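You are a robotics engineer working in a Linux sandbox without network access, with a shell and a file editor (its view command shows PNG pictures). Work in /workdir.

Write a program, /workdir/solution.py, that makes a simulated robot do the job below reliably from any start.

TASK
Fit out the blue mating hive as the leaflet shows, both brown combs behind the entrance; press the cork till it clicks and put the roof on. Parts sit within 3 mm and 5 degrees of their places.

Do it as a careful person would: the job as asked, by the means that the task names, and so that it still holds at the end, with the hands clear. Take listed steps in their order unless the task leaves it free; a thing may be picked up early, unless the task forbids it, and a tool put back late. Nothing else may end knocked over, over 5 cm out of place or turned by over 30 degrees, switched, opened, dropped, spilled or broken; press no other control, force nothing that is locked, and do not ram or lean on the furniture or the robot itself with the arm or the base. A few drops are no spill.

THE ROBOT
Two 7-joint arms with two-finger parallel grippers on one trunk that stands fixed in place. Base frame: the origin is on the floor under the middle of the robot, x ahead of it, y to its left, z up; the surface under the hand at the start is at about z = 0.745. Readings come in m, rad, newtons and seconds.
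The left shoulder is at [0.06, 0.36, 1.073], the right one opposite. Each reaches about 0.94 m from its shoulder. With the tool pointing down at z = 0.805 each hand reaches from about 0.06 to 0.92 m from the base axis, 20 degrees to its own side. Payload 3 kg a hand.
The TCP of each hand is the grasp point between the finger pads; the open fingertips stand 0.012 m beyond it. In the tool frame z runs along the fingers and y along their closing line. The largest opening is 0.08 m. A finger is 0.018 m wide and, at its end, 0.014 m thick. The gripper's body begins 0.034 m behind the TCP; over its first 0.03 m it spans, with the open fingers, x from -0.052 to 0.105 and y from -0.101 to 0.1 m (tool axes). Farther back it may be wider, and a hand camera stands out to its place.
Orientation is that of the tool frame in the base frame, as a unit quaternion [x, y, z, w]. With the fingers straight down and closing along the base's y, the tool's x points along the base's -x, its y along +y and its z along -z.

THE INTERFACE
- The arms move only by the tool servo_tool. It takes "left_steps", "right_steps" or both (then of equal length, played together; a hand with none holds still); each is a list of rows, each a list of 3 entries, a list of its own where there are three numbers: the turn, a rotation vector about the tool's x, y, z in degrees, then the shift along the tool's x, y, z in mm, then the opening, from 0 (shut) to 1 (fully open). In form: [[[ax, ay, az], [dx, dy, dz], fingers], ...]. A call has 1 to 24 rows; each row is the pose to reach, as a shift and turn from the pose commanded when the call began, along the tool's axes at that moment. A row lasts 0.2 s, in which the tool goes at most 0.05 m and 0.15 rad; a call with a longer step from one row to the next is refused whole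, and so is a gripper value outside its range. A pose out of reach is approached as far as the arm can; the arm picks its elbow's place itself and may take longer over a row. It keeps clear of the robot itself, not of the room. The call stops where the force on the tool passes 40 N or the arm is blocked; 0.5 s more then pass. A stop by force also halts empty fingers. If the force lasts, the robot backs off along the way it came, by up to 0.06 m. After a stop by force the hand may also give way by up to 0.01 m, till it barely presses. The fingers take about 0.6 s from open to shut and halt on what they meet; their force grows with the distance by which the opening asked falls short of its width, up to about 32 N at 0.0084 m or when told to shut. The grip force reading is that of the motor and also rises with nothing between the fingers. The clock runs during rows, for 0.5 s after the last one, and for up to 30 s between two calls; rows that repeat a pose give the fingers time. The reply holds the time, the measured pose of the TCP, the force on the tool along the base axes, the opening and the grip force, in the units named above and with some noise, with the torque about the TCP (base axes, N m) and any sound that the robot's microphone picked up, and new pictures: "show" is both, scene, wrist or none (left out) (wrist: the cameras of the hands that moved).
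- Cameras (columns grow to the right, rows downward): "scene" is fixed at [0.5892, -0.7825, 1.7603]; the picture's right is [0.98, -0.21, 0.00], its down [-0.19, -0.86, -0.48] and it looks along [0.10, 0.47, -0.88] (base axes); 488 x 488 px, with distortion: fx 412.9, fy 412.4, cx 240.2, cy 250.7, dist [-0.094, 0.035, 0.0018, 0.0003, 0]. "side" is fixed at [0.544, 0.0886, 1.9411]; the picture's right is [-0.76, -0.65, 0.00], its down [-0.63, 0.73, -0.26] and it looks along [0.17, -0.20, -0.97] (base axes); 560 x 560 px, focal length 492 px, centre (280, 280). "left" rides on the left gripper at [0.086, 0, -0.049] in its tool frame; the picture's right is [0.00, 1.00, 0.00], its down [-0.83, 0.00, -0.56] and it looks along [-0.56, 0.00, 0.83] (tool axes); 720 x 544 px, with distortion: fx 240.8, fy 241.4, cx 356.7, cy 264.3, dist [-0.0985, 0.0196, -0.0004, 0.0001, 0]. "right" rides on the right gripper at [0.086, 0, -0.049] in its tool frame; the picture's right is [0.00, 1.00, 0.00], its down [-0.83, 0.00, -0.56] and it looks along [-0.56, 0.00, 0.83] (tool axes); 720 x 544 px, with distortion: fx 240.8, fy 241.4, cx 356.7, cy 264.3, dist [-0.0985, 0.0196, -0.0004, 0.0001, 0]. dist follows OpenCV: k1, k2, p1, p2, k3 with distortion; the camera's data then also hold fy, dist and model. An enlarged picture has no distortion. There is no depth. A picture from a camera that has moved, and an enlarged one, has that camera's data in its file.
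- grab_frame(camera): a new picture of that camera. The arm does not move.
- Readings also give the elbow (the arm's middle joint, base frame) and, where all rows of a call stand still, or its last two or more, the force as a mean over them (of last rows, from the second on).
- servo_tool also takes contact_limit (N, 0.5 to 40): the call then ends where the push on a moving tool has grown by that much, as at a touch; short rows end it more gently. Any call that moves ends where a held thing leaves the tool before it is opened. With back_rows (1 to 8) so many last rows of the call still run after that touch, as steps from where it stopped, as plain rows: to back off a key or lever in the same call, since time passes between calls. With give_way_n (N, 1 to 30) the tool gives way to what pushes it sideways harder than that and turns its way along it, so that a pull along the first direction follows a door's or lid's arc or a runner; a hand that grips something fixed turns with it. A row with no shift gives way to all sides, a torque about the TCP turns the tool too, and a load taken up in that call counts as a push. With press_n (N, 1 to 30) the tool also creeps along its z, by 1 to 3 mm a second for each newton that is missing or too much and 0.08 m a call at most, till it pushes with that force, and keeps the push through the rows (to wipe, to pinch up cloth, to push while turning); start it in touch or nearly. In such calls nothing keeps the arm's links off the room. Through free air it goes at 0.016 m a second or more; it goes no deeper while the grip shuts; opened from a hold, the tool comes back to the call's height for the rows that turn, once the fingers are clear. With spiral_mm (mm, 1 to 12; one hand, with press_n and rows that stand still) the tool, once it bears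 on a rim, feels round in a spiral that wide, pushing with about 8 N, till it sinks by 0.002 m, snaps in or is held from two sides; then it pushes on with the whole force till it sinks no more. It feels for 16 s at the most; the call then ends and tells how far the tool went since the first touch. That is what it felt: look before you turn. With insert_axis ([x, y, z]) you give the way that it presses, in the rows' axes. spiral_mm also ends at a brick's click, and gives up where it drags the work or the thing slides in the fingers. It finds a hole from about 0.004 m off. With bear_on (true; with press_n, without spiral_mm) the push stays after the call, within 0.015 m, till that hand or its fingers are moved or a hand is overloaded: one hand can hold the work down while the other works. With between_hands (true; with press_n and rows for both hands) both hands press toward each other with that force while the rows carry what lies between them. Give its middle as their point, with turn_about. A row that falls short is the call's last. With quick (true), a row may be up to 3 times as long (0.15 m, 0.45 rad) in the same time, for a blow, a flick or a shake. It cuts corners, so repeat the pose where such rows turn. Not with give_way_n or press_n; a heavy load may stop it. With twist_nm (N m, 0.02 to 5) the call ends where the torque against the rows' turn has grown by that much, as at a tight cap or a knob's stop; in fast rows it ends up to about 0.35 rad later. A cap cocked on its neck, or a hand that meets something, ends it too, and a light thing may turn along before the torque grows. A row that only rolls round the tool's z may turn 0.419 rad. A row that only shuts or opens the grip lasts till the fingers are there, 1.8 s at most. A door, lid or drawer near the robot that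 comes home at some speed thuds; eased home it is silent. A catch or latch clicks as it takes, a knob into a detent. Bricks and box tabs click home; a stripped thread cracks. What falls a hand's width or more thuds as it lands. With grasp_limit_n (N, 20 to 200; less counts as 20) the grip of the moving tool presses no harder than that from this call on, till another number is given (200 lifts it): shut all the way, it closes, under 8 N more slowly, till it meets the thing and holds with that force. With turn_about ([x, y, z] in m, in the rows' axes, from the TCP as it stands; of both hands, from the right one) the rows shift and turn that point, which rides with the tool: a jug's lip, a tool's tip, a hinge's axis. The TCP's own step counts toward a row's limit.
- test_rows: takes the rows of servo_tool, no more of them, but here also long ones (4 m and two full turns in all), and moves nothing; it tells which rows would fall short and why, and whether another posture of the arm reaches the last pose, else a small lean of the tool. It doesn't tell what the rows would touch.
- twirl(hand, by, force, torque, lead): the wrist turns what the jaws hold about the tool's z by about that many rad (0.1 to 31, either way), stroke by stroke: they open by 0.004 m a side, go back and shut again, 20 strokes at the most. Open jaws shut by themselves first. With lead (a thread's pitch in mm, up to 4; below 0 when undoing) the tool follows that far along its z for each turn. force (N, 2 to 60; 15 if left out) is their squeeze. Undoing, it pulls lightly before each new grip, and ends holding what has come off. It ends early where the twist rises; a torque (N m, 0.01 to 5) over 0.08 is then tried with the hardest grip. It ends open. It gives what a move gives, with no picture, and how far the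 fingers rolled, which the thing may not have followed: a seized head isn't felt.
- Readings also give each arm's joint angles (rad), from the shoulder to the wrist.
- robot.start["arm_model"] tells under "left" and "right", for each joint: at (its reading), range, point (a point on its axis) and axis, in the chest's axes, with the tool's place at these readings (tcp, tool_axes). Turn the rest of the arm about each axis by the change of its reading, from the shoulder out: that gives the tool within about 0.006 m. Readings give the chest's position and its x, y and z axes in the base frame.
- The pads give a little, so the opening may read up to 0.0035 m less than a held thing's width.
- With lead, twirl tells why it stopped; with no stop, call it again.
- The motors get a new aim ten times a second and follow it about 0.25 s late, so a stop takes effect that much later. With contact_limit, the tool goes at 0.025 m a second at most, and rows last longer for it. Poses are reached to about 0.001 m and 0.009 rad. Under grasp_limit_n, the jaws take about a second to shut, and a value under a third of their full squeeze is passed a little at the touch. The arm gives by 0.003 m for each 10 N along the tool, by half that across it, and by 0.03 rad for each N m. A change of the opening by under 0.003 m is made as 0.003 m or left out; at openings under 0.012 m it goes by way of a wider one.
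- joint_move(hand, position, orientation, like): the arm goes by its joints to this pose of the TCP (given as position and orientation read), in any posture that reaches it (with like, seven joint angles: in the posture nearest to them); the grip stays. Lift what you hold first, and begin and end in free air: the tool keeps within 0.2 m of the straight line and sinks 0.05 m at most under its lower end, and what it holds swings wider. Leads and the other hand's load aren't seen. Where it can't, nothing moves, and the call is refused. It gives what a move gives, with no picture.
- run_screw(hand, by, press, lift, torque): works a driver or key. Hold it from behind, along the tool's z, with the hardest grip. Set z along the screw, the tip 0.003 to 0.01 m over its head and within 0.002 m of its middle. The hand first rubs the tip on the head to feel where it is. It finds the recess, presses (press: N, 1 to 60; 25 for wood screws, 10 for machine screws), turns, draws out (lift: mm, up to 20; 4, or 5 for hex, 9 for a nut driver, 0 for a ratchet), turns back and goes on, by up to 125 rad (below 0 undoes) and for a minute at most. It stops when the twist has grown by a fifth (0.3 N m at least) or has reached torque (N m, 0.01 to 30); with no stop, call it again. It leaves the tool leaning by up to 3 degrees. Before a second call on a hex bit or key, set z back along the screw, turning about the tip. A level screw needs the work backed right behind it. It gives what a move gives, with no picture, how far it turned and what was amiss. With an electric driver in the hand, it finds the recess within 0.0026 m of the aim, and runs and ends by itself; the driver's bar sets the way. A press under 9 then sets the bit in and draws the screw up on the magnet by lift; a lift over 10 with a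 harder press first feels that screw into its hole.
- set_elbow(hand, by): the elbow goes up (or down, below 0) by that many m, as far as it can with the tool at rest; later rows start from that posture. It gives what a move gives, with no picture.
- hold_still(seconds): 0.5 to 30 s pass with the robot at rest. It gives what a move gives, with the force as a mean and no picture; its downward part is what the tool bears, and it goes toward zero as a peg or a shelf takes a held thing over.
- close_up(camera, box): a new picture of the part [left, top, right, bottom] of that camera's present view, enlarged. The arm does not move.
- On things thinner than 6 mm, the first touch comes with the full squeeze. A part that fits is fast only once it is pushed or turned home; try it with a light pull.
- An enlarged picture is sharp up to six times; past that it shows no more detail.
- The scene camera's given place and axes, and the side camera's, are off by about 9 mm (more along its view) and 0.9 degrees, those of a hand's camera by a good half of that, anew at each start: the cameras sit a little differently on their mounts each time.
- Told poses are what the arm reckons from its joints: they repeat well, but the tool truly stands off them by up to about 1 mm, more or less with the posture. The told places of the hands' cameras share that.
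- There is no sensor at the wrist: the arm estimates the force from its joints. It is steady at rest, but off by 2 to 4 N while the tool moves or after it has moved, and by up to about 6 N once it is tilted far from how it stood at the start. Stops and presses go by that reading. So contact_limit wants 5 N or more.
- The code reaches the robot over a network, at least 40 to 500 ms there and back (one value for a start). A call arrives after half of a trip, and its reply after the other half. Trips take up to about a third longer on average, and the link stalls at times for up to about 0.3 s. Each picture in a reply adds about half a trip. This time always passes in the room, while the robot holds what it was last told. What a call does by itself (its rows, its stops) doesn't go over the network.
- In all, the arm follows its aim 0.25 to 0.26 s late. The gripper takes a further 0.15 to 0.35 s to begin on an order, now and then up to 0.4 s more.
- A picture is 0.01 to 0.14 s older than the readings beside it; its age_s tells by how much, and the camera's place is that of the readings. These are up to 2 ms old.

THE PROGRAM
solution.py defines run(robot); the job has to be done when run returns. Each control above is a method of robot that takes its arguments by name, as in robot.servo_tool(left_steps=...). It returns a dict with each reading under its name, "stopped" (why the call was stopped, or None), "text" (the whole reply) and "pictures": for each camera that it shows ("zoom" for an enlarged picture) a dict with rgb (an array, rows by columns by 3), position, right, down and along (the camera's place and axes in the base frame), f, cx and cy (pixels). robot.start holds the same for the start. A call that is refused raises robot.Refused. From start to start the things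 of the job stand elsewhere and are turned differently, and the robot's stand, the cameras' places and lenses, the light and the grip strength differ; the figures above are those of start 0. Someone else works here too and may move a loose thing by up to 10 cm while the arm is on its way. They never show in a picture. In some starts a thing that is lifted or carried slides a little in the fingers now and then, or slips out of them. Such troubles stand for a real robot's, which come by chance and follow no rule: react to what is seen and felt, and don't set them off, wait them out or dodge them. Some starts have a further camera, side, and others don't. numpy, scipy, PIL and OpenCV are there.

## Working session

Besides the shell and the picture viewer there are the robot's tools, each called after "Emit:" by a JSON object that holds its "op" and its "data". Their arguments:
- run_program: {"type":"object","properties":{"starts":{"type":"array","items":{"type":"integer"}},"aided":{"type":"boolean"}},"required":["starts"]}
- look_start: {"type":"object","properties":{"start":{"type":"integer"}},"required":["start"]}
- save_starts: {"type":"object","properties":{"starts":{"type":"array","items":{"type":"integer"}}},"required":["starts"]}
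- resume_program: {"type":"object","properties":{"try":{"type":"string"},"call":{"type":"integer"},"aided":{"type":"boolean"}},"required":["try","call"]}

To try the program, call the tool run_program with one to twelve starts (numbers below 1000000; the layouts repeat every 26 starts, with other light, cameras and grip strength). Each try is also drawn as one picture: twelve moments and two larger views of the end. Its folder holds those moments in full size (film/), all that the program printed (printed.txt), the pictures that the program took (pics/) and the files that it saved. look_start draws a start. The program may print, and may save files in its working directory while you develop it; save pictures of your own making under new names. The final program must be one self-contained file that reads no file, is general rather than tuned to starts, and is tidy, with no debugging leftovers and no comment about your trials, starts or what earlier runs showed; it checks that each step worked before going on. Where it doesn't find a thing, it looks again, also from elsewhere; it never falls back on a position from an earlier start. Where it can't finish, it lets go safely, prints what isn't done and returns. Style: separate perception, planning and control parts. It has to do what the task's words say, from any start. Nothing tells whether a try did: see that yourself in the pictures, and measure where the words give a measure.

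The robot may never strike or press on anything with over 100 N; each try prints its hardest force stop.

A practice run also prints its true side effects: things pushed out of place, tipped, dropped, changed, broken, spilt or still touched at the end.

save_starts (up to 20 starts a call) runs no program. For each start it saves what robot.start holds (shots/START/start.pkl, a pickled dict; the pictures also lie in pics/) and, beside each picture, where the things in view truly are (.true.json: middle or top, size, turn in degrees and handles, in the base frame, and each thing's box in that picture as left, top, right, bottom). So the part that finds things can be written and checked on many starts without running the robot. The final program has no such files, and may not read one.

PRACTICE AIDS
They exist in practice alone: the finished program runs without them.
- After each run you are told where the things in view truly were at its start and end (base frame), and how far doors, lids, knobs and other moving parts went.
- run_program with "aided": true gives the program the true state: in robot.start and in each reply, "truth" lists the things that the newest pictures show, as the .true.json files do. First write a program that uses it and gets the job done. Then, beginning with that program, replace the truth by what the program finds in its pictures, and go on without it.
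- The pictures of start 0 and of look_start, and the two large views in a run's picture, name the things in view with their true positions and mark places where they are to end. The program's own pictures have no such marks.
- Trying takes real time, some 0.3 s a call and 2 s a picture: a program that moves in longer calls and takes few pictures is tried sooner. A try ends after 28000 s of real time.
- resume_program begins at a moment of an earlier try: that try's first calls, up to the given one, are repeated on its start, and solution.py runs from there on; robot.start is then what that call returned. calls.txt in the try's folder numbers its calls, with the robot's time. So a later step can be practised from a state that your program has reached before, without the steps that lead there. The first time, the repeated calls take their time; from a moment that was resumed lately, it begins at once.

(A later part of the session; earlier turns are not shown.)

```bash
cd /workdir && cat src/g1_room.py src/g2_grasps.py
```

```text
# ======================================================================================
# Planning, part 2: room to move and places to look from
# ======================================================================================


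class Relief:
    """The height of what stands on the table, on a millimetre grid."""
    CORNER, SIZE = np.array([0.3, -1.0]), np.array([900, 1800])

    def __init__(self, bodies):
        self.maps = {0: np.full(self.SIZE, TABLE, np.float32)}
        for body in bodies:
            for piece in body.solid.pieces:
                self.add(piece, body.pose)

    def cells(self, points):
        return np.clip(np.rint((points[..., :2] - self.CORNER) / MM).astype(int), 0, self.SIZE - 1)

    def add(self, piece, at):
        cells = self.cells(apply(at, piece.points))
        window = tuple(slice(low, high + 1) for low, high in zip(cells.min(0), cells.max(0)))
        grid = np.stack(np.mgrid[window], axis=-1) * MM + self.CORNER
        normals = piece.normals @ at[:3, :3].T
        under = normals[:, 2] < -1e-6
        levels = ((piece.offsets + normals @ at[:3, 3] - grid @ normals[:, :2].T)
                  / np.where(under, normals[:, 2], np.maximum(normals[:, 2], 1e-6)))
        top, bottom = levels[..., ~under].min(2), levels[..., under].max(2)
        self.maps[0][window] = np.maximum(self.maps[0][window], np.where(top >= bottom, top, 0))

    def under(self, points, margin_mm=0):
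        """The greatest height within a margin of each point."""
        if margin_mm not in self.maps:
            shape = cv2.MORPH_ELLIPSE if margin_mm < 10 else cv2.MORPH_RECT
            self.maps[margin_mm] = cv2.dilate(self.maps[0], cv2.getStructuringElement(shape, (2 * margin_mm + 1,) * 2))
        cells = self.cells(points)
        return self.maps[margin_mm][cells[..., 0], cells[..., 1]]

    def rise(self, frames, points, margin_mm):
        """How far each frame has to go up for its points to be clear."""
        placed = apply_all(frames, points)
        return (self.under(placed, margin_mm) - placed[..., 2]).max(1)

    def gripper_rise(self, tools, opening, margin_mm):
        fingers = self.rise(tools, finger_solid(round(opening / MM)).skin(3 * MM), margin_mm)
        return np.maximum(fingers, self.rise(tools, PALM.skin(11 * MM), margin_mm + 4) + 1 * MM) + margin_mm * MM / 2

    def hides(self, eyes, target):
        """From which of these points the target can't be seen."""
        sight = target + np.linspace(0.06, 1, 40)[:, None, None] * (eyes - target)
        return (self.under(sight) > sight[..., 2]).any(0)

    def room(self, points, height):
        """How far each point lies from anything that is higher than this."""
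        clear = (self.maps[0] <= TABLE + height).astype(np.uint8)
        cells = self.cells(points)
        return cv2.distanceTransform(clear, cv2.DIST_L2, 5)[cells[..., 0], cells[..., 1]] * MM


def poses_at(turn, spots):
    poses = np.tile(turn, (len(spots), 1, 1))
    poses[:, :3, 3] += spots
    return poses


def remoteness(arms, points):
    """A cost for points that grows toward the end of these arms' reach."""
    return sum(ramp(arm.chain.span(points), 0.68, 0.88) for arm in arms)


def spot_costs(relief, arms, spots):
    """How bad these spots are to set a part down on and to take it up from."""
    return (2 * remoteness(arms, spots) + 3 * ramp(relief.room(spots, 2 * BOARD), 0.14, 0)
            + ramp(relief.room(spots, 2 * MM), 0.06, 0))


def plan_setting_down(world, arm):
    """The tool's pose that sets the part in the hand on a roomy spot of the table, tilted as it is."""
    relief, load, spots = Relief(world.without()), arm.load, world.table_spots()
    costs = spot_costs(relief, [arm], spots) + 9 * (relief.room(spots, 2 * MM) < load.solid.radius + 10 * MM)
    spots, costs = spots[np.argsort(costs)[:20]], np.sort(costs)[:20]
    lying = set_down(load.solid, moved(load.pose, -load.middle), 1.5 * MM) @ inverse(arm.held.pose)
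    tools = np.vstack([poses_at(pose(rot(EZ, turn * DEG)) @ lying, spots) for turn in range(0, 360, 30)])
    rise = np.maximum(relief.gripper_rise(tools, arm.grasp.opening, 1), 0)
    tools[:, 2, 3] += rise
    costs = np.tile(costs, 12) + arm.chain.strain(tools) + rise / (2 * MM)
    return tools[np.where(arm.chain.reaches(tools), costs, np.inf).argmin()]


def safe_level(arm, tools, ceiling):
    """The height that the TCP has to keep for the gripper, turned like these, and its load to pass over everything."""
    points = [PALM.points, finger_solid(round(max(arm.width, arm.opening) / MM)).points]
    if arm.held:
        points.append(arm.held.corners)
    tools = np.array(tools)
    return ceiling + float((tools[:, 2, 3] - apply_all(tools, np.vstack(points))[..., 2].min(1)).max())


def at_least(tool, level):
    return moved(tool, EZ * max(level - tool[2, 3], 0))


def viewpoint(arm, target, heading, height, ceiling, relief=None):
    """A tool pose in reach from which the camera sees the target, as nearly as may be from that side and height."""
    tools, costs = [], []
    for turn, ahead, aside, scale in itertools.product(np.arange(-180, 180, 20) * DEG, (0.4, 0.15, 0.7),
                                                       (0, -0.45, 0.45, -0.9, 0.9), (1, 1.4, 1.9)):
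        eye = target + rot(EZ, heading + turn) @ np.array([-ahead, aside, 1]) * height * scale
        tools.append(tool_pose(eye, heading + turn) @ shift(*-CAMERA_ON_TOOL[:3, 3]))
        costs.append(abs(turn) * 1.5 + abs(ahead - 0.4) * 2 + abs(aside) * 1.5 + (scale - 1) * 2)
    tools, costs = np.array(tools), np.array(costs)
    tools[:, 2, 3] = np.maximum(tools[:, 2, 3], safe_level(arm, tools[:1], ceiling))
    if relief:
        costs += 3 * relief.hides(apply_all(tools, CAMERA_ON_TOOL[None, :3, 3])[:, 0], target)
    if arm.held:
        eye = CAMERA_ON_TOOL[:3, 3]
        sights = np.einsum("nij,ni->nj", tools[:, :3, :3], target - tools[:, :3, 3]) - eye
        costs += 5 * (cast(eye, unit(sights), [arm.held])[3] >= 0)
    costs += arm.chain.strain(tools) / 2 + np.where(tools[:, 0, 3] < 0.4, np.inf, 0)
    ranked = np.argsort(costs)[:min(np.isfinite(costs).sum(), 60)]
    return next(iter(tools[ranked[arm.chain.reaches(tools[ranked])]]), None) if len(ranked) else None


def watches(tool, target):
    """Whether the camera has this point well in view from a distance."""
    seen = apply(inverse(tool @ CAMERA_ON_TOOL), target)
    return 0.33 < seen[2] < 0.6 and abs(seen[0]) < 0.5 * seen[2] and -0.6 * seen[2] < seen[1] < 0.1 * seen[2]


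def watching_pose(arm, target, facing, ceiling):
    """A pose on the arm's own side from which it sees the target from low down, best along the facing line."""
    tools, costs = [], []
    for azimuth, way in itertools.product(np.arange(60, 131, 10) * DEG, (0.35, 0.42)):
        heading = np.copysign(azimuth, arm.chain.shoulder[1]) + np.pi
        sight = rot(EZ, heading) @ EX
        tool = tool_pose(np.r_[(target - way * sight)[:2], 0], heading, sight - EZ)
        tools.append(at_least(tool, safe_level(arm, [tool], ceiling + 50 * MM)))
        costs.append(abs(azimuth - 100 * DEG) + 5 * way - 2 * abs(sight @ facing))
    tools = np.array(tools)
    own_side = np.sign(arm.chain.shoulder[1]) * tools[:, 1, 3] > -0.15
    costs = np.where(arm.chain.reaches(tools) & own_side & (tools[:, 0, 3] > 0.45), costs, np.inf)
    return tools[costs.argmin()] if np.isfinite(costs.min()) else None


def in_the_way(other, start, goal):
    """Whether an idle arm stands near, or on the wrong side of, the working hand's way."""
    way = np.linspace(start[:3, 3], goal[:3, 3], 12) - other.aim[:3, 3]
    side = np.sign(other.chain.shoulder[1])
    return np.linalg.norm(way[:, :2], axis=1).min() < 0.26 or (side * way[:, 1]).max() > -0.15


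def parking_pose(arm):
    return tool_pose(arm.chain.shoulder + (0.56, np.copysign(0.26, arm.chain.shoulder[1]), 0.04), 0)
# ======================================================================================
# Planning, part 3: grasps, and which one takes a part to its place
# ======================================================================================

MOST_LEAN = 56 * DEG
CARRY_LEVEL = CLEAR_LEVEL + 0.08
STANDOFF = 30 * MM      # the last stretch to a grasp runs along the fingers
REGRASP_COST = 6.0


@dataclass(eq=False)
class Grasp:
    hold: np.ndarray        # the tool's pose in the thing's frame
    width: float
    opening: float
    cost: float = 0.0
    standoff: float = STANDOFF
    slack: float = 4 * MM   # how far the width of the shut jaws may be off


@functools.lru_cache(maxsize=None)
def swept_points(width, opening):
    """Points in the space that the gripper passes through on its way in and while it shuts."""
    profile = [(x * half, z) for half, z in ((9.3, -50), (9.3, 9), (6.5, 11.8)) for x in (-1, 1)]
    lanes = Solid(prism(profile, (side * (width / 2 + 1), side * (opening / 2 + 15.3)), "robot") for side in (-1, 1))
    return np.vstack([lanes.skin(3.5 * MM), finger_solid(round(opening)).skin(6 * MM), PALM.skin(12 * MM)])


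@functools.lru_cache(maxsize=None)
def grasps_of(kind):
    """All ways to take the thing at its sites, from every side and at three depths, that it leaves room for."""
    grasps = []
    for site in kind.sites:
        across, opening, tried = np.roll(site.closing, 1), max(site.width + site.play, 13), []
        for angle, flip, (depth, cost) in itertools.product(np.arange(0, 360, site.step) * DEG, (1, -1),
                                                            ((8, 0.7), (5, 0.3), (1, 0.0))):
            closing, approach = flip * site.closing, rot(site.closing, angle) @ across
            hold = pose(np.column_stack([np.cross(closing, approach), closing, approach]),
                        (site.point - depth * approach) * MM)
            tried.append(Grasp(hold, site.width * MM, opening * MM, site.cost + cost))
        swept = apply_all(np.array([grasp.hold for grasp in tried]), swept_points(site.width, opening))
        grasps += itertools.compress(tried, kind.solid.gaps(swept, 1 * MM).min(1) > 0.4 * MM)
    return grasps


class Berth:
    """How the gripper fits round a thing at one pose, for each twin of that pose (rows) and each grasp (columns).

    It may let go up to drop above the pose, and from just above there its camera should see the target.
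    """

    def __init__(self, name, at, grasps, relief, drop, target):
        self.twins = twins_of(name, at)
        self.tools = self.twins[:, None] @ np.array([grasp.hold for grasp in grasps])
        self.cost, self.rise = np.full(self.tools.shape[:2], np.inf), np.zeros(self.tools.shape[:2])
        openings = np.array([grasp.opening for grasp in grasps])
        for opening in np.unique(openings):
            chosen = (lean_of(self.tools) < MOST_LEAN) & (openings == opening)
            self.rise[chosen] = np.maximum(relief.gripper_rise(self.tools[chosen], opening, 1), 0)
            chosen &= self.rise <= drop
            self.tools[chosen, 2, 3] += self.rise[chosen]
            low = self.tools[chosen]
            barred = np.maximum(*(relief.gripper_rise(low @ shift(z=-back), opening, 1)
                                  for back in (STANDOFF / 2, STANDOFF))) > 0
            tight = relief.gripper_rise(low, opening, 3) > 0
            eyes = apply_all(low, CAMERA_ON_TOOL[None, :3, 3])[:, 0] + EZ * max(target[2] - at[2, 3], 0.02)
            self.cost[chosen] = np.where(barred, np.inf, 1.2 * tight + 2.5 * relief.hides(eyes, target))
        self.cost += self.rise / (8 * MM) + [grasp.cost / 2 for grasp in grasps]

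    def rating(self, chain):
        cost = self.cost + chain.strain(self.tools)
        chosen = np.isfinite(cost)
        if chosen.any():
            low, high = self.tools[chosen], self.tools[chosen]
            high[:, 2, 3] = CARRY_LEVEL
            cost[chosen] += np.where(chain.reaches(np.concatenate([low, high])).reshape(2, -1).all(0), 0, np.inf)
        best = cost.argmin(0)
        return Rating(cost.min(0), self.twins[best])


@dataclass
class Rating:
    """For one arm and each grasp of a thing at a pose: what it costs, and the twin of that pose to use."""
    cost: np.ndarray
    twin: np.ndarray


@dataclass
class Leg:
    """One carry of a part: by which arm and grasp, from which pose and to which place."""
    cost: float
    arm: object
    grasp: Grasp
    start: np.ndarray
    where: Place


class Planner:
    """Finds how to bring one part to its place: in one carry, or by putting it down for a new grip."""

    def __init__(self, world, arms, name, final):
        self.world, self.arms, self.name, self.final = world, arms, name, final
        self.kind, self.relief = KINDS[name], Relief(world.without(name, *world.riders(name)))
        self.grasps = grasps_of(self.kind)
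        for rider in world.riders(name):
            solid, into = KINDS[rider].solid, inverse(world[rider].pose) @ world[name].pose
            self.grasps = [grasp for grasp in self.grasps if solid.gaps(apply(
                into @ grasp.hold, swept_points(grasp.width / MM, grasp.opening / MM)), 1 * MM).min() > 0.4 * MM]

    def taking(self, at):
        body = body_of(self.name, at)
        return Berth(self.name, at, self.grasps, self.relief, 0, np.r_[body.middle[:2], body.corners[:, 2].max()])

    def putting(self, where, grasps):
        goal = self.world.goal(where)
        bottom = goal[:3, 3] if where.base else body_of(self.name, goal).middle
        return Berth(self.name, goal, grasps, self.relief, where.drop, bottom + EZ * (where.entry + 6 * MM))

    def costs(self, berth):
        """The cost of each grasp (columns) for each arm (rows)."""
        return np.array([berth.rating(arm.chain).cost for arm in self.arms])

    def endings(self):
        return self.costs(self.putting(self.final, self.grasps))

    def onward(self, at):
        """The cost of bringing the part from this pose to its place in one carry."""
        return (self.costs(self.taking(at)) + self.endings).min()

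    def routes(self):
        """Each stopover, with the cost of going on from there to the part's place, directly or by way of another."""
        stops = list(self.stopovers())
        takings = [self.costs(self.taking(self.world.goal(where))) + REGRASP_COST for where in stops]
        direct = [(taking + self.endings).min() for taking in takings]
        endings = np.min([self.endings, *(self.costs(self.putting(where, self.grasps)) + cost
                                          for where, cost in zip(stops, direct) if np.isfinite(cost))], axis=0)
        return [(where, (taking + endings).min()) for where, taking in zip(stops, takings)]

    def stopovers(self):
        """Places to put the part down: its empty stands, and the roomiest level spot for each way to turn it."""
        world, solid = self.world, self.kind.solid
        taken = [body.middle for body in world.without(self.name)]
        for stand in world.stands(self.name):
            if min(norm(body_of(self.name, world.goal(stand)).middle - middle) for middle in taken) > 20 * MM:
                yield stand
        spots = world.table_spots()
        spots[:, 2] = self.relief.under(spots)
        spots = spots[spots[:, 2] < TABLE + BOARD + 2 * MM]
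        costs = spot_costs(self.relief, self.arms, spots)
        for up, yaw in itertools.product(self.kind.rests, np.arange(0, 360, 45) * DEG):
            poses = poses_at(set_down(solid, pose(rot(EZ, yaw) @ align(up, EZ)) @ shift(*-solid.centre), 0), spots)
            footprints = apply_all(poses, solid.skin(solid.radius / 5))
            level = ((self.relief.under(footprints, 6).max(1) < spots[:, 2] + 1.5 * MM)
                     & (self.relief.under(footprints).min(1) > spots[:, 2] - 1.5 * MM))
            if level.any():
                yield Place(None, poses[level][costs[level].argmin()], drop=13 * MM)

    def best_leg(self, grasps, holds):
        """The best first carry, given for each arm a Rating of how it can come to hold the part by these grasps."""
        def leg_to(where):
            berth, legs = self.putting(where, grasps), []
            base = self.world[where.base].pose if where.base else np.eye(4)
            for arm, hold in holds.items():
                putting = berth.rating(arm.chain)
                k = int((hold.cost + putting.cost).argmin())
                legs.append(Leg(hold.cost[k] + putting.cost[k], arm, grasps[k], hold.twin[k],
                                replace(where, seat=inverse(base) @ putting.twin[k])))
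            return min(legs, key=lambda leg: leg.cost)

        best = leg_to(self.final)
        for where, onward in self.routes if best.cost > REGRASP_COST + 5 else ():
            if onward < best.cost:
                leg = leg_to(where)
                best = min(best, replace(leg, cost=leg.cost + onward), key=lambda leg: leg.cost)
        return best if np.isfinite(best.cost) else None

    def from_table(self, failed):
        """Grasps that are like one that failed cost more."""
        if not self.grasps:
            return None
        berth = self.taking(self.world[self.name].pose)
        berth.cost += [sum(1.5 * (angle_between(grasp.hold, other.hold) < 20 * DEG) + (grasp is other)
                           for other in failed) for grasp in self.grasps]
        holds = {arm: berth.rating(arm.chain) for arm in self.arms}
        able = np.isfinite([hold.cost for hold in holds.values()]).any(0)
        if not able.any():
            return None
        holds = {arm: Rating(hold.cost[able], hold.twin[able]) for arm, hold in holds.items()}
        return self.best_leg(list(itertools.compress(self.grasps, able)), holds)

    def from_hand(self, arm):
        grasp = replace(arm.grasp, hold=inverse(arm.held.pose))
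        return self.best_leg([grasp], {arm: Rating(np.zeros(1), arm.load.pose[None])})
```

```bash
cd /workdir && cat src/g3_pushes.py src/g4_tight.py src/h_arm.py
```

```text
# ======================================================================================
# Planning, part 4: pressing on things and moving them along the table
# ======================================================================================

TELLING_PARTS = ("feeder", "excluder", "yellow frame 1", "gate", "inner cover", "cell holder", "cork", "roof")


def fingertip_poses(arm, relief, point):
    """Tool poses that set the shut fingertips on a point, and their costs."""
    outward = rot(EZ, arm.chain.bearing(point)) @ EX
    tools = np.array([tool_pose(point, heading * DEG, np.sin(lean * DEG) * outward - np.cos(lean * DEG) * EZ)
                      for lean in (0, 10, 20, 30, 40) for heading in range(0, 360, 15)])
    tips = apply_all(tools, finger_solid(0).points)
    lowest = tips[..., 2] < tips[..., 2].min(1, keepdims=True) + 0.5 * MM
    tools[:, :3, 3] += point - (tips * lowest[..., None]).sum(1) / lowest.sum(1, keepdims=True)
    high = tools.copy()
    high[:, 2, 3] = CLEAR_LEVEL + 0.05
    able = arm.chain.reaches(tools) & arm.chain.reaches(high) & (relief.gripper_rise(tools, 0, 1) < 3 * MM)
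    return tools, np.where(able, arm.chain.strain(tools), np.inf)


def fingertip_pose(arms, relief, *points):
    """The arm and the tool pose that best set the shut fingertips on one of these points."""
    options = [(costs.min(), arm, tools[costs.argmin()]) for arm in arms for point in points
               for tools, costs in [fingertip_poses(arm, relief, point)]]
    cost, arm, tool = min(options, key=lambda option: option[0])
    if not np.isfinite(cost):
        raise Setback("no hand can get at it")
    return arm, tool


def way_into_reach(arms, body, least=0.0):
    """The arm nearest to a thing, and the way toward it that brings the thing into easy reach."""
    arm = min(arms, key=lambda arm: arm.chain.span(body.middle))
    return arm, -rot(EZ, arm.chain.bearing(body.middle)) @ EX * max(arm.chain.span(body.middle) - 0.775, least)


def plan_drag(world, arm, name, way):
    """The tool's pose for pressing on a thing's top so that it trails the fingertips along this way."""
    body, relief = world[name], Relief(world.without())
    points = body.middle + np.arange(0, body.solid.radius, 4 * MM)[:, None] * unit(way)
    points[:, 2] = relief.under(points)
    on_top = points[body.solid.gaps(apply(inverse(body.pose), points), 5 * MM) < 1 * MM]
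    return fingertip_pose([arm], relief, on_top[max(len(on_top) - 6, 0)])[1]


def trouble_with(world, arms, at):
    """How hard the parts that are still to come would be to fit with the hive at this pose."""
    trial, total = world.copy(), 0.0
    trial.put("hive", at)
    for name, where in LEAFLET.items():
        if name in TELLING_PARTS and name in trial.bodies and trial.bases.get(name) != where.base:
            planner, start = Planner(trial, arms, name, where), trial[name].pose
            if KINDS[name].lid:
                start = moved(start, way_into_reach(arms, trial[name])[1])
            total += min(planner.onward(start), planner.endings.min() + 2 * REGRASP_COST, 50)
        trial.put(name, trial.goal(where))
        trial.bases[name] = where.base
    return total


def hive_moves(world, arms):
    """For each of some turns, the roomiest pose in reach that the hive can be slid to; the easiest first."""
    hive, others = world["hive"], world.without("hive", *world.riders("hive"))
    drawn = [body.at(moved(body.pose, way_into_reach(arms, body)[1])) for body in others if KINDS[body.name].lid]
    relief, later = Relief(others), Relief(others + drawn)
    rim = hive.solid.skin(6 * MM)
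    rim = rim[(rim[:, 2] < 5 * MM) & (np.abs(rim[:, :2]) > (0.11, 0.055)).any(1)] * (1, 1, 0)
    spots, moves = world.table_spots(), []
    for turn in np.array([0, -20, 20, -45, 45, -70, 70, -100, 100]) * DEG:
        poses = poses_at(pose(rot(EZ, yaw_of(hive.pose) + turn)), spots)
        rims = apply_all(poses, rim)
        room = later.room(rims, 2 * MM).min(1)
        costs = (4 * remoteness(arms, spots) + 3 * ramp(room, 60 * MM, 0) + abs(turn)
                 + 3 * np.linalg.norm(spots - hive.pose[:3, 3], axis=1) + 9 * (room < 8 * MM))
        costs[world.overhang(rims).max(1) > 40 * MM] = np.inf
        for k in np.argsort(costs)[:min(np.isfinite(costs).sum(), 40)]:
            path = np.array([between(hive.pose, poses[k], share) for share in np.linspace(0.1, 1, 16)])
            if relief.under(apply_all(path, rim), 2).max() < TABLE + 2 * MM:
                moves.append((costs[k], poses[k]))
                break
    return [at for _, at in sorted(moves, key=lambda move: move[0])]


def plan_hive_move(world, arms, failed):
    """The leg that slides the hive to where the job is plainly easier, or None."""
    least, best = trouble_with(world, arms, world["hive"].pose) - REGRASP_COST, None
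    for at in hive_moves(world, arms)[:6]:
        trouble = trouble_with(world, arms, at) + angle_between(at, world["hive"].pose)
        leg = Planner(world, arms, "hive", Place(None, at)).from_table(failed) if trouble < least else None
        if leg:
            least, best = trouble, leg
    return best
# ======================================================================================
# Planning, part 5: drawing a part out of a tight spot by a rough grasp
# ======================================================================================

DRAW = 60 * MM      # this far the part is drawn back along the fingers before it is lifted


def rough_grasps(body, turn):
    """Grasps with the tool turned like this, by which the jaws would shut on two opposite spots of a thing."""
    solid, colour = body.solid, KINDS[body.name].colour
    into = inverse(turn) @ body.pose
    skin = apply(into, solid.skin(solid.radius / 20))
    handle = Solid(piece for piece in solid.pieces if colour in (None, piece.material))
    tips = np.vstack([apply(into, handle.skin(solid.radius / 4))[:, ::2] + (0, depth * MM) for depth in (0, 5)])
    aside, behind = np.abs(skin[:, 0] - tips[:, :1]), tips[:, 1:] - skin[:, 2]
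    lane = (aside < 9.5 * MM) & (behind > -1 * MM)
    pad = (aside < 6.5 * MM) & (behind > 3 * MM) & (behind < 18 * MM)
    for k in np.flatnonzero(pad.any(1)):
        low, high = skin[lane[k], 1].min(), skin[lane[k], 1].max()
        spots = [skin[pad[k] & (np.abs(skin[:, 1] - end) < 1.2 * MM)] for end in (low, high)]
        if len(spots[0]) and len(spots[1]) and 2 * MM < high - low < 60 * MM:
            skew = norm((spots[0].mean(0) - spots[1].mean(0))[::2]) / (high - low)
            if skew < 0.5:
                hold = inverse(into) @ shift(tips[k, 0], (low + high) / 2, tips[k, 1] - 11.8 * MM)
                cost = 4 * skew + 2 * ramp(tips[k, 1] - max(spot[:, 2].min() for spot in spots), 9 * MM, 3 * MM)
                yield Grasp(hold, high - low, high - low + 7 * MM, cost, DRAW, 1.0)


def room_to_draw(body, grasp, others, relief):
    """The least gap that the gripper has on its way in, and the thing in it on its way out."""
    tools = np.array([body.pose @ grasp.hold @ shift(z=-back) for back in np.linspace(0, DRAW, 5)])
    load = apply(inverse(grasp.hold), body.solid.skin(body.solid.radius / 8))
    fingers = swept_points(round(grasp.width / MM), round(grasp.opening / MM))
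    gap = least_gap(apply(tools[0], fingers), others)
    if gap < 0 or relief.gripper_rise(tools[-1:], grasp.opening, 1) > 0 or relief.rise(tools[-1:], load, 3) > 0:
        return -np.inf
    return min(gap, least_gap(apply_all(tools, PALM.skin(7 * MM)), others) - 2 * MM,
               least_gap(apply_all(tools[1:], load), others) + 1 * MM)


def plan_drawing_out(world, arms, name, failed):
    """The best rough grasp of a thing, as a leg with no place to go to; or None."""
    body, others = world[name], world.without(name, *world.riders(name))
    relief, legs = Relief(others), []
    others = [other for other in others if norm(other.middle - body.middle) < other.solid.radius + 0.25]
    arm = min(arms, key=lambda arm: arm.chain.span(body.middle))
    rack = yaw_of(world["frame board"].pose) if "frame board" in world.bodies else 0
    for heading, lean in itertools.product(np.arange(0, 360, 15) * DEG, np.array([0, 12, -12, 25, -25, 38, -38]) * DEG):
        turn = tool_pose(body.middle, rack + heading) @ pose(rot(EY, lean))
        strain = arm.chain.strain(turn[None])[0] + 2 * sum(
            angle_between(turn, body.pose @ other.hold) < 20 * DEG for other in failed)
        legs += [Leg(grasp.cost + strain, arm, grasp, body.pose, None)
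                 for grasp in (rough_grasps(body, turn) if np.isfinite(strain) else ())]
    best = None
    for leg in sorted(legs, key=lambda leg: leg.cost):
        if best and leg.cost > best.cost:
            break
        gap, tool = room_to_draw(body, leg.grasp, others, relief), body.pose @ leg.grasp.hold
        leg.cost += 2 * ramp(gap, 3 * MM, 0)
        if gap > 0.7 * MM and (not best or leg.cost < best.cost):
            high = at_least(tool @ shift(z=-DRAW), CARRY_LEVEL)
            best = leg if arm.chain.reaches(np.array([tool, high])).all() else best
    return best
# ======================================================================================
# Control, part 1: one arm with its gripper and camera
# ======================================================================================

WIDEST = 80 * MM
MOST_ROWS = 24
PLAIN_POSTURE = [0, 0.6, 0, 1.7, 0, 1.1, 0]
CAMERA_ON_TOOL = pose(np.array([[0, 1, 0], [-0.8275, 0, -0.5614], [-0.5614, 0, 0.8275]]).T, (0.08635, 0, -0.0484))


class Setback(Exception):
    """A step went wrong in a way that another try may mend."""


class Arm:
    def __init__(self, robot, side):
        self.robot, self.side = robot, side
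        self.chain = Chain(robot.start, side)
        self.lens = robot.start["pictures"][side]
        self.mount = Mount((4 * MM, 4 * MM, 8 * MM), 0.6 * DEG)
        self.clicked = False    # since this was last cleared
        self.wound_up = False
        self.read(robot.start)
        self.aim, self.opening = self.tool, WIDEST
        self.held = None        # a Body in the tool's frame
        self.grasp = None

    def read(self, reply):
        turn = Rotation.from_quat(reply[self.side + "_orientation"]).as_matrix()
        self.tool = pose(turn, reply[self.side + "_position"])
        self.width = reply[self.side + "_width"]
        self.force = np.array(reply[self.side + "_ft_force"])
        self.joints = np.array(reply[self.side + "_joint angles"])
        self.clicked |= "snap" in reply["text"] or "click" in reply["text"]
        self.reply = reply

    @property
    def load(self):
        return self.held.at(self.tool @ self.held.pose) if self.held else None

    @property
    def blind(self):
        return self.held is not None and KINDS[self.held.name].lid

    @property
    def parts(self):
        return [Body("gripper", gripper_solid(self.width), self.tool), *filter(None, [self.load])]

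    @property
    def holding(self):
        """Whether the jaws stand as far apart as the thing between them is wide."""
        return self.held is not None and abs(self.width - self.grasp.width) < min(
            self.grasp.slack, 0.75 * self.grasp.width)

    def play(self, poses, **options):
        """Lead the tool through these poses; tells whether it was stopped on the way."""
        for first in range(0, len(poses), MOST_ROWS):
            part, back = poses[first:first + MOST_ROWS], inverse(self.aim)
            rows = [[(rotvec(back @ step) / DEG).tolist(), ((back @ step)[:3, 3] / MM).tolist(),
                     float(self.opening / WIDEST)] for step in part]
            try:
                self.read(self.robot.servo_tool(**{self.side + "_steps": rows}, **options))
            except self.robot.Refused as refusal:
                raise Setback(f"the {self.side} arm refused a move: {refusal}") from refusal
            short = distance(self.tool, part[-1]) > 8 * MM or angle_between(self.tool, part[-1]) > 4 * DEG
            if self.reply["stopped"] or short:
                self.wound_up |= "at its end" in self.reply["text"]
                self.aim = self.tool
                return True
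            self.aim = part[-1]
        return False

    def move(self, poses):
        """A move through free air."""
        if self.play(poses):
            raise Setback(f"the {self.side} arm did not get there: {self.reply['stopped'] or 'out of reach'}")

    def feel(self, poses, limit=8):
        """A slow move that ends at a touch; tells whether there was one."""
        return self.play(poses, contact_limit=limit)

    def bear_down(self, poses, force):
        """Lead the tool through these poses while it presses downward."""
        self.play(poses, press_n=force, insert_axis=(-EZ @ self.aim[:3, :3]).tolist())
        self.aim = self.tool

    def ease_off(self):
        """Come up from pressing, and take the pose that the tool then springs back to as its aim."""
        rows = creep(self.aim, moved(self.aim, EZ * 30 * MM), 6 * MM)
        self.play(rows + rows[-1:] * 3)
        self.aim = self.tool

    def set_fingers(self, opening, **options):
        self.opening = float(np.clip(opening, 0, WIDEST))
        self.play([self.aim], **options)

    @property
    def contorted(self):
        """Whether the arm has run against a joint's end, or has its shoulder turned back to front so that it may."""
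        return self.wound_up or (abs(self.joints[0]) > 1.7 and self.joints[1] < 0)

    def unwind(self, tool):
        """Go by the joints to the plainest posture that has the tool at this pose."""
        try:
            self.read(self.robot.joint_move(hand=self.side, position=tool[:3, 3].tolist(), like=PLAIN_POSTURE,
                                            orientation=Rotation.from_matrix(tool[:3, :3]).as_quat().tolist()))
        except self.robot.Refused:
            return
        self.aim, self.wound_up = self.tool if self.reply["stopped"] else tool, False

    def aim_for(self, tool):
        """The pose to ask for, near the present one, so that the tool comes to rest at this one."""
        return tool @ inverse(self.tool) @ self.aim

    def look(self, points=None, margin=12 * MM):
        """An enlarged picture around these points, or of all that lies above the fingers."""
        size = np.array(self.lens["rgb"].shape[1::-1])
        low, high = size * (0.16, 0), size * (0.84, 0.68)
        if points is not None:
            local = apply(inverse(self.tool @ CAMERA_ON_TOOL @ self.mount.correction), points)
            flat = capped(local[:, :2] / np.maximum(local[:, 2:], 0.01), 1.6)
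            radius = (flat ** 2).sum(1, keepdims=True)
            bend = self.lens.get("dist", (0, 0))
            pixels = self.lens["f"] * flat * (1 + bend[0] * radius + bend[1] * radius ** 2)
            pixels += (self.lens["cx"], self.lens["cy"])
            rim = self.lens["f"] * margin / max(np.median(local[:, 2]), 0.05)
            low, high = np.clip(pixels.min(0) - rim, 0, size), np.clip(pixels.max(0) + rim, 0, size)
        half = np.maximum((high - low) / 2, size / 12)
        middle = np.clip((low + high) / 2, half, size - half)
        corners = [int(value) for value in (*(middle - half), *(middle + half))]
        view = View(self.robot.close_up(camera=self.side, box=corners)["pictures"]["zoom"], self.mount)
        self.tool = view.told @ inverse(CAMERA_ON_TOOL)
        view.robot_parts = self.parts
        return view
```

```bash
cd /workdir && cat src/i_mover.py src/j_skills.py
```

```text
# ======================================================================================
# Control, part 2: moving about, and taking the pictures that perception needs
# ======================================================================================

SURVEY_SPOTS = {"left": ((0.85, 0.28), (0.74, 0.05)), "right": ((0.74, -0.15), (0.85, -0.4), (0.74, -0.6))}
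SURVEY_ORDER = ("hive", "frame board", "feeder", "fondant", "gate", "cell holder", "cork", "excluder",
                "yellow frame 1", "yellow frame 2", "yellow frame 3", "brown comb 1", "brown comb 2",
                "roof", "inner cover", "roof board")


class Mover:
    """Takes one arm at a time over the table; the other one waits at its side."""

    def __init__(self, robot, world):
        self.world = world
        self.arms = [Arm(robot, side) for side in ("left", "right")]

    def other(self, arm):
        return self.arms[arm is self.arms[0]]

    def over(self, arm, tool):
        return at_least(tool, safe_level(arm, [tool], self.world.ceiling))

    def rise(self, arm):
        goal = self.over(arm, arm.aim)
        if distance(arm.aim, goal) > 1 * MM:
            arm.move(line(arm.aim, goal))

    def fly(self, arm, goal):
        way = arm.chain.sweep(arm.aim, goal)
        level = safe_level(arm, [way(share) for share in np.linspace(0, 1, 9)], self.world.ceiling)
        stops = [arm.aim, at_least(arm.aim, level), at_least(goal, level), goal]
        stretches = [(start, end) for start, end in zip(stops, stops[1:]) if not np.allclose(start, end, atol=1e-4)]
        arm.move([row for stretch in stretches for row in eased(arm.chain.sweep(*stretch))])

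    def park(self, arm):
        if arm.contorted:
            swing = 2 * arm.held.solid.radius if arm.held else 0
            arm.play(line(arm.aim, at_least(arm.aim, self.world.ceiling + max(swing + 0.06, 0.18))))
            arm.unwind(at_least(parking_pose(arm), arm.aim[2, 3]))
        if distance(arm.aim, parking_pose(arm)) > 10 * MM:
            self.fly(arm, parking_pose(arm))

    def travel(self, arm, goal):
        """To this pose, or to above it where it lies among the things."""
        for _ in range(2):
            if in_the_way(self.other(arm), arm.aim, goal):
                self.park(self.other(arm))
            if arm.contorted:
                self.park(arm)
            self.fly(arm, self.over(arm, goal))
            if arm.held or not arm.contorted:
                break

    def lower(self, arm, goal, *further):
        """Across to above this pose, then down to it and on through any further ones, by feel."""
        stops = [at_least(goal, arm.aim[2, 3]), goal, *further]
        rows = creep(arm.aim, stops[0], 4 * MM)
        for start, end in zip(stops, stops[1:]):
            rows += creep(start, end, 3.5 * MM if end is stops[-1] and further else 5 * MM)
        if arm.feel(rows):
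            raise Setback(f"the {arm.side} hand touched something on its way down")

    def nearest(self, point):
        """The arm to look at a point with."""
        return min(self.arms, key=lambda arm: (arm.blind, arm.chain.span(point)))


class Scout:
    """Looks for things with the hand cameras."""

    def __init__(self, mover):
        self.mover, self.world = mover, mover.world

    def snap(self, arm, target, heading, height, points=None, margin=12 * MM, relief=None):
        """A list with one view of the target, or with none if the arm can't get one."""
        tool = viewpoint(arm, target, heading, height, self.world.ceiling, relief)
        if tool is None:
            return []
        self.mover.travel(arm, tool)
        return [arm.look(points, margin)]

    def overview(self, heading=0.0):
        """Views of the whole table."""
        return [view for arm in self.mover.arms for spot in SURVEY_SPOTS[arm.side]
                for view in self.snap(self.mover.other(arm) if arm.blind else arm, np.r_[spot, TABLE], heading, 0.36)]

    def circle(self, arm, body, turns, height, margin=12 * MM):
        """Views of a thing from several sides."""
        top = np.r_[body.middle[:2], body.corners[:, 2].max()]
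        relief = Relief(self.world.without(body.name, *self.world.riders(body.name)))
        return [view for turn in turns for view in self.snap(
            arm, top, arm.chain.bearing(top) + turn * DEG, height, body.corners, margin, relief)]

    def calibrate(self, arm, far_views):
        """Learn how the camera sits on the hand, from the hive seen from three sides; tells whether it worked."""
        views = self.circle(arm, self.world["hive"], (-65, 0, 65), 0.18)
        hive = fit_mount(arm.mount, self.world["hive"], views, [view for view in far_views if view.mount is arm.mount])
        if hive:
            self.world.put("hive", hive.pose)
        return hive is not None

    def survey(self):
        """Find the hive, set up both cameras on it, and note where everything else is."""
        waiting, views = self.mover.arms[::-1], []
        for heading in (0, 0, 70 * DEG, -70 * DEG):
            views = self.overview(heading)
            hive = recognise("hive", views, ())
            if hive and hive.support > FAIR_SUPPORT / 2:
                self.world.put("hive", hive.body.pose)
                waiting = list(itertools.dropwhile(lambda arm: self.calibrate(arm, views), waiting))
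                if not waiting and distance(hive.body.pose, self.world["hive"].pose) < 25 * MM:
                    break
        if waiting:
            raise Setback("the hive was not found")
        for name in SURVEY_ORDER[1:]:
            locate(self.world, name, views)
        self.world.mark_table()

    def inspect(self, name):
        """A close look from several sides at a thing that is roughly known; tells whether it is there."""
        body = self.world[name]
        arm, views = self.mover.nearest(body.middle), []
        for turns, margin in (((-45, 45), 40 * MM), ((-100, 0, 100), 110 * MM)):
            views += self.circle(arm, body, turns, 0.11 + body.solid.radius * 0.6, margin)
            if locate(self.world, name, views) > 0.45:
                return True
        return locate(self.world, name, views) > 0

    def find(self, name):
        """Look for a thing where it was last, then all over the table from one side after another."""
        found = name in self.world.bodies and self.inspect(name)
        for heading in (0, 70 * DEG, -70 * DEG):
            if not found:
                views = self.overview(heading)
                for other in SURVEY_ORDER:
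                    if other != name and other in self.world.bodies and other not in self.world.bases:
                        follow(self.world, other, views)
                found = locate(self.world, name, views) and self.inspect(name)
        if not found:
            raise Setback(f"the {name} was not found")
        self.world.unsure.discard(name)

    def confirm(self, name, views):
        if not follow_base(self.world, name, views):
            self.lose(self.world.root(name))

    def lose(self, *names):
        self.world.unsure.update(names)
        raise Setback(f"the {names[0]} is not where it was")

    def measure(self, arm, name):
        """Make a thing's pose exact, as this arm reckons it."""
        self.confirm(name, self.circle(arm, self.world[name], (-35, 35), 0.17))

    def sight(self, arm, name):
        """Check from where the arm stands that a thing hasn't moved."""
        view = arm.look(self.world[name].corners, 30 * MM)
        hidden = outline(self.world[name], view, self.world.without(name)).worth.sum() < 40
        if not hidden and not follow(self.world, name, [view]):
            self.lose(name, self.world.root(name))

    def side_view(self, arm, root):
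        """A list with a view, by the idle arm, of the part in this arm's hand and the thing below it; or with none."""
        other, load = self.mover.other(arm), arm.load
        if not watches(other.aim, load.middle):
            tool = watching_pose(other, load.middle, arm.tool[:3, 1], self.world.ceiling)
            if tool is None:
                return []
            self.mover.fly(other, tool)
        view = other.look(np.vstack([load.corners, self.world[root].corners]), 5 * MM)
        view.robot_parts += arm.parts
        if pin(view, self.world[root], self.world.without()):
            return [view]
        return self.lose(root) if arm.blind else []

    def take_aim(self, arm, where):
        """Measure where the base stands and how the part, now above its seat, sits in the fingers."""
        world, load = self.world, arm.load
        views = [arm.look(np.vstack([load.corners, load.at(world.goal(where)).corners]), 20 * MM)]
        if where.base:
            if not arm.blind:
                self.confirm(where.base, views)
            views += self.side_view(arm, world.root(where.base))
        load = fit_load(arm.load, arm.tool, views, world.without()).body
        arm.held = load.at(inverse(arm.tool) @ load.pose)
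# ======================================================================================
# Control, part 3: picking, inserting, pressing and dragging
# ======================================================================================

HIVE_TOP = TABLE + KINDS["hive"].solid.high[2]
SIDESTEPS = np.array([(0, 0, 0), (0, 0, 0), (0.8, 0.8, 0), (-0.8, -0.8, 0), (0.8, -0.8, 0), (-0.8, 0.8, 0)]) * MM
PUSHES = (20, 30)   # N


class Hands:
    def __init__(self, scout):
        self.scout, self.mover, self.world = scout, scout.mover, scout.world

    def grip(self, arm, name, start, grasp):
        """Shut the jaws on a thing; start is the twin of its pose that the grasp refers to."""
        world = self.world
        twin = inverse(world[name].pose) @ start
        arm.opening = grasp.opening
        self.mover.travel(arm, start @ grasp.hold @ shift(z=-grasp.standoff))
        self.scout.sight(arm, name)
        tool = arm.aim_for(world[name].pose @ twin @ grasp.hold)
        world.unsure.add(name)
        self.mover.lower(arm, tool @ shift(z=-grasp.standoff), tool)
        arm.set_fingers(0, grasp_limit_n=KINDS[name].squeeze)
        arm.held, arm.grasp = body_of(name, inverse(grasp.hold)), grasp
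        if not arm.holding:
            self.let_go(arm)
            raise Setback(f"the jaws missed the {name}")
        world.unsure.discard(name)

    def let_go(self, arm):
        arm.held = None
        arm.set_fingers(max(arm.grasp.opening, arm.width + 4 * MM))
        back = arm.aim @ shift(z=-STANDOFF)
        arm.move(creep(arm.aim, back, 8 * MM) + line(back, self.mover.over(arm, moved(back, EZ * 45 * MM))))

    def pick(self, name, leg):
        arm = leg.arm
        self.grip(arm, name, leg.start, leg.grasp)
        self.world.take(name)
        loose = moved(arm.aim, EZ * 20 * MM)
        arm.move(creep(arm.aim, loose, 5 * MM) + line(loose, self.mover.over(arm, loose)))

    def slide(self, name, leg):
        """Take a thing by its wall and slide it over the table to the leg's place."""
        arm, world = leg.arm, self.world
        self.grip(arm, name, leg.start, leg.grasp)
        hold = inverse(world[name].pose) @ arm.aim
        try:
            arm.feel([at @ hold for at in creep(world[name].pose, leg.where.seat, 5 * MM)], 20)
        finally:
            world.put(name, arm.tool @ inverse(hold))
            world.unsure.add(name)
            self.let_go(arm)

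    def draw_out(self, name, leg):
        """Take a part out of a tight spot and set it down in the open."""
        arm = leg.arm
        self.grip(arm, name, leg.start, leg.grasp)
        self.world.take(name)
        arm.feel(creep(arm.aim, arm.aim @ shift(z=-leg.grasp.standoff), 4 * MM), 12)
        self.put_aside(arm)

    def put_aside(self, arm):
        """Set the part in the hand down on a roomy spot of the table."""
        tool = plan_setting_down(self.world, arm)
        self.mover.travel(arm, tool)
        arm.feel(creep(arm.aim, tool, 4 * MM))
        self.world.put(arm.held.name, arm.load.pose)
        self.world.unsure.add(arm.held.name)
        self.let_go(arm)

    def tool_for(self, arm, where, height):
        """The tool's pose that has the part this far above its seat."""
        return moved(self.world.goal(where) @ inverse(arm.held.pose), EZ * height)

    def line_up(self, arm, where, height):
        """Bring the part to this height above its seat, and measure there how the two stand."""
        goal = self.tool_for(arm, where, height)
        if distance(goal, arm.aim) > 0.2 * MM:
            self.mover.lower(arm, goal)
        self.scout.take_aim(arm, where)

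    def release_height(self, arm, where):
        """How far above the seat the fingers have room to open."""
        relief = Relief(self.world.without())
        rise = float(relief.gripper_rise(self.tool_for(arm, where, 0)[None], arm.grasp.opening, 1)[0])
        if rise > where.drop + 3 * MM:
            raise Setback(f"the {arm.held.name} has shifted in the fingers")
        return rise + 1 * MM if rise > 1 * MM else max(rise, 0.4 * MM)

    def deliver(self, leg):
        """Carry the part in the hand to the leg's place, put it in and let go."""
        arm, where, name = leg.arm, leg.where, leg.arm.held.name
        self.mover.travel(arm, self.tool_for(arm, where, where.entry + 20 * MM))
        clear = HIVE_TOP + 12 * MM - body_of(name, self.world.goal(where)).corners[:, 2].min()
        if clear > where.entry + 25 * MM:
            self.line_up(arm, where, clear)
        for sidestep in SIDESTEPS:
            self.line_up(arm, where, where.entry + 6 * MM)
            if self.insert(arm, where, sidestep):
                self.world.put(name, self.world.goal(where))
                self.let_go(arm)
                return
        if where.base:
            self.world.unsure.add(self.world.root(where.base))
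        raise Setback(f"the {name} did not go in")

    def insert(self, arm, where, sidestep):
        """One straight way down from above the seat; tells whether the part got there, and draws it back if not."""
        rise = self.release_height(arm, where)
        heights = np.unique(np.maximum([where.entry + 4 * MM, where.entry - 6 * MM, rise + 4 * MM, rise], rise))[::-1]
        stops = [moved(arm.aim_for(self.tool_for(arm, where, height)), sidestep) for height in heights]
        arm.move(creep(arm.aim, stops[0], 2 * MM) + stops[:1])
        rows = []
        for start, end in zip(stops, stops[1:]):
            rows += creep(start, end, 1.5 * MM if start is stops[0] or end is stops[-1] else 5 * MM)
        arm.feel(rows)
        if not arm.holding:
            raise Setback(f"the {arm.held.name} left the fingers")
        if arm.tool[2, 3] - stops[-1][2, 3] < 2.5 * MM:
            return True
        arm.move(creep(arm.aim, at_least(arm.aim, stops[0][2, 3] + 2 * MM), 4 * MM))
        return False

    def touch(self, arm, tool, name):
        """Set the shut fingertips on a thing, as at this pose; tells whether they met it."""
        arm.opening, hold = 0, inverse(self.world[name].pose) @ tool
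        self.mover.travel(arm, tool)
        self.scout.sight(arm, self.world.root(name))
        tool = pose(tool[:3, :3], (self.world[name].pose @ hold)[:3, 3])
        self.mover.lower(arm, moved(tool, EZ * 6 * MM))
        return arm.feel(creep(arm.aim, moved(tool, -EZ * 5 * MM), 1.2 * MM), 6)

    def press(self, name):
        """Press a part down into its seat with the shut fingertips."""
        body = self.world[name]
        top = np.r_[body.middle[:2], body.corners[:, 2].max()]
        arm, tool = fingertip_pose(self.mover.arms, Relief(self.world.without()), top)
        if self.touch(arm, tool, name):
            for force in PUSHES:
                if not arm.clicked:
                    arm.bear_down([arm.aim] * 6, force)
            if not arm.clicked:
                arm.feel(creep(arm.aim, moved(arm.aim, -EZ * 6 * MM), 0.4 * MM), 8)
            arm.ease_off()
        self.mover.rise(arm)

    def drag(self, name):
        """Draw a thing that is out of reach nearer, with the shut fingertips pressed on its top."""
        arm, way = way_into_reach(self.mover.arms, self.world[name], 25 * MM)
        touched = self.touch(arm, plan_drag(self.world, arm, name, way), name)
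        self.world.unsure.add(name)
        if touched:
            for share in (0, 0.5, 0.5):
                rows = creep(arm.aim, moved(arm.aim, share * way), 3 * MM)
                arm.bear_down(rows + rows[-1:] * 2, 8)
            self.world.put(name, moved(self.world[name].pose, way))
            arm.ease_off()
        self.mover.rise(arm)
```

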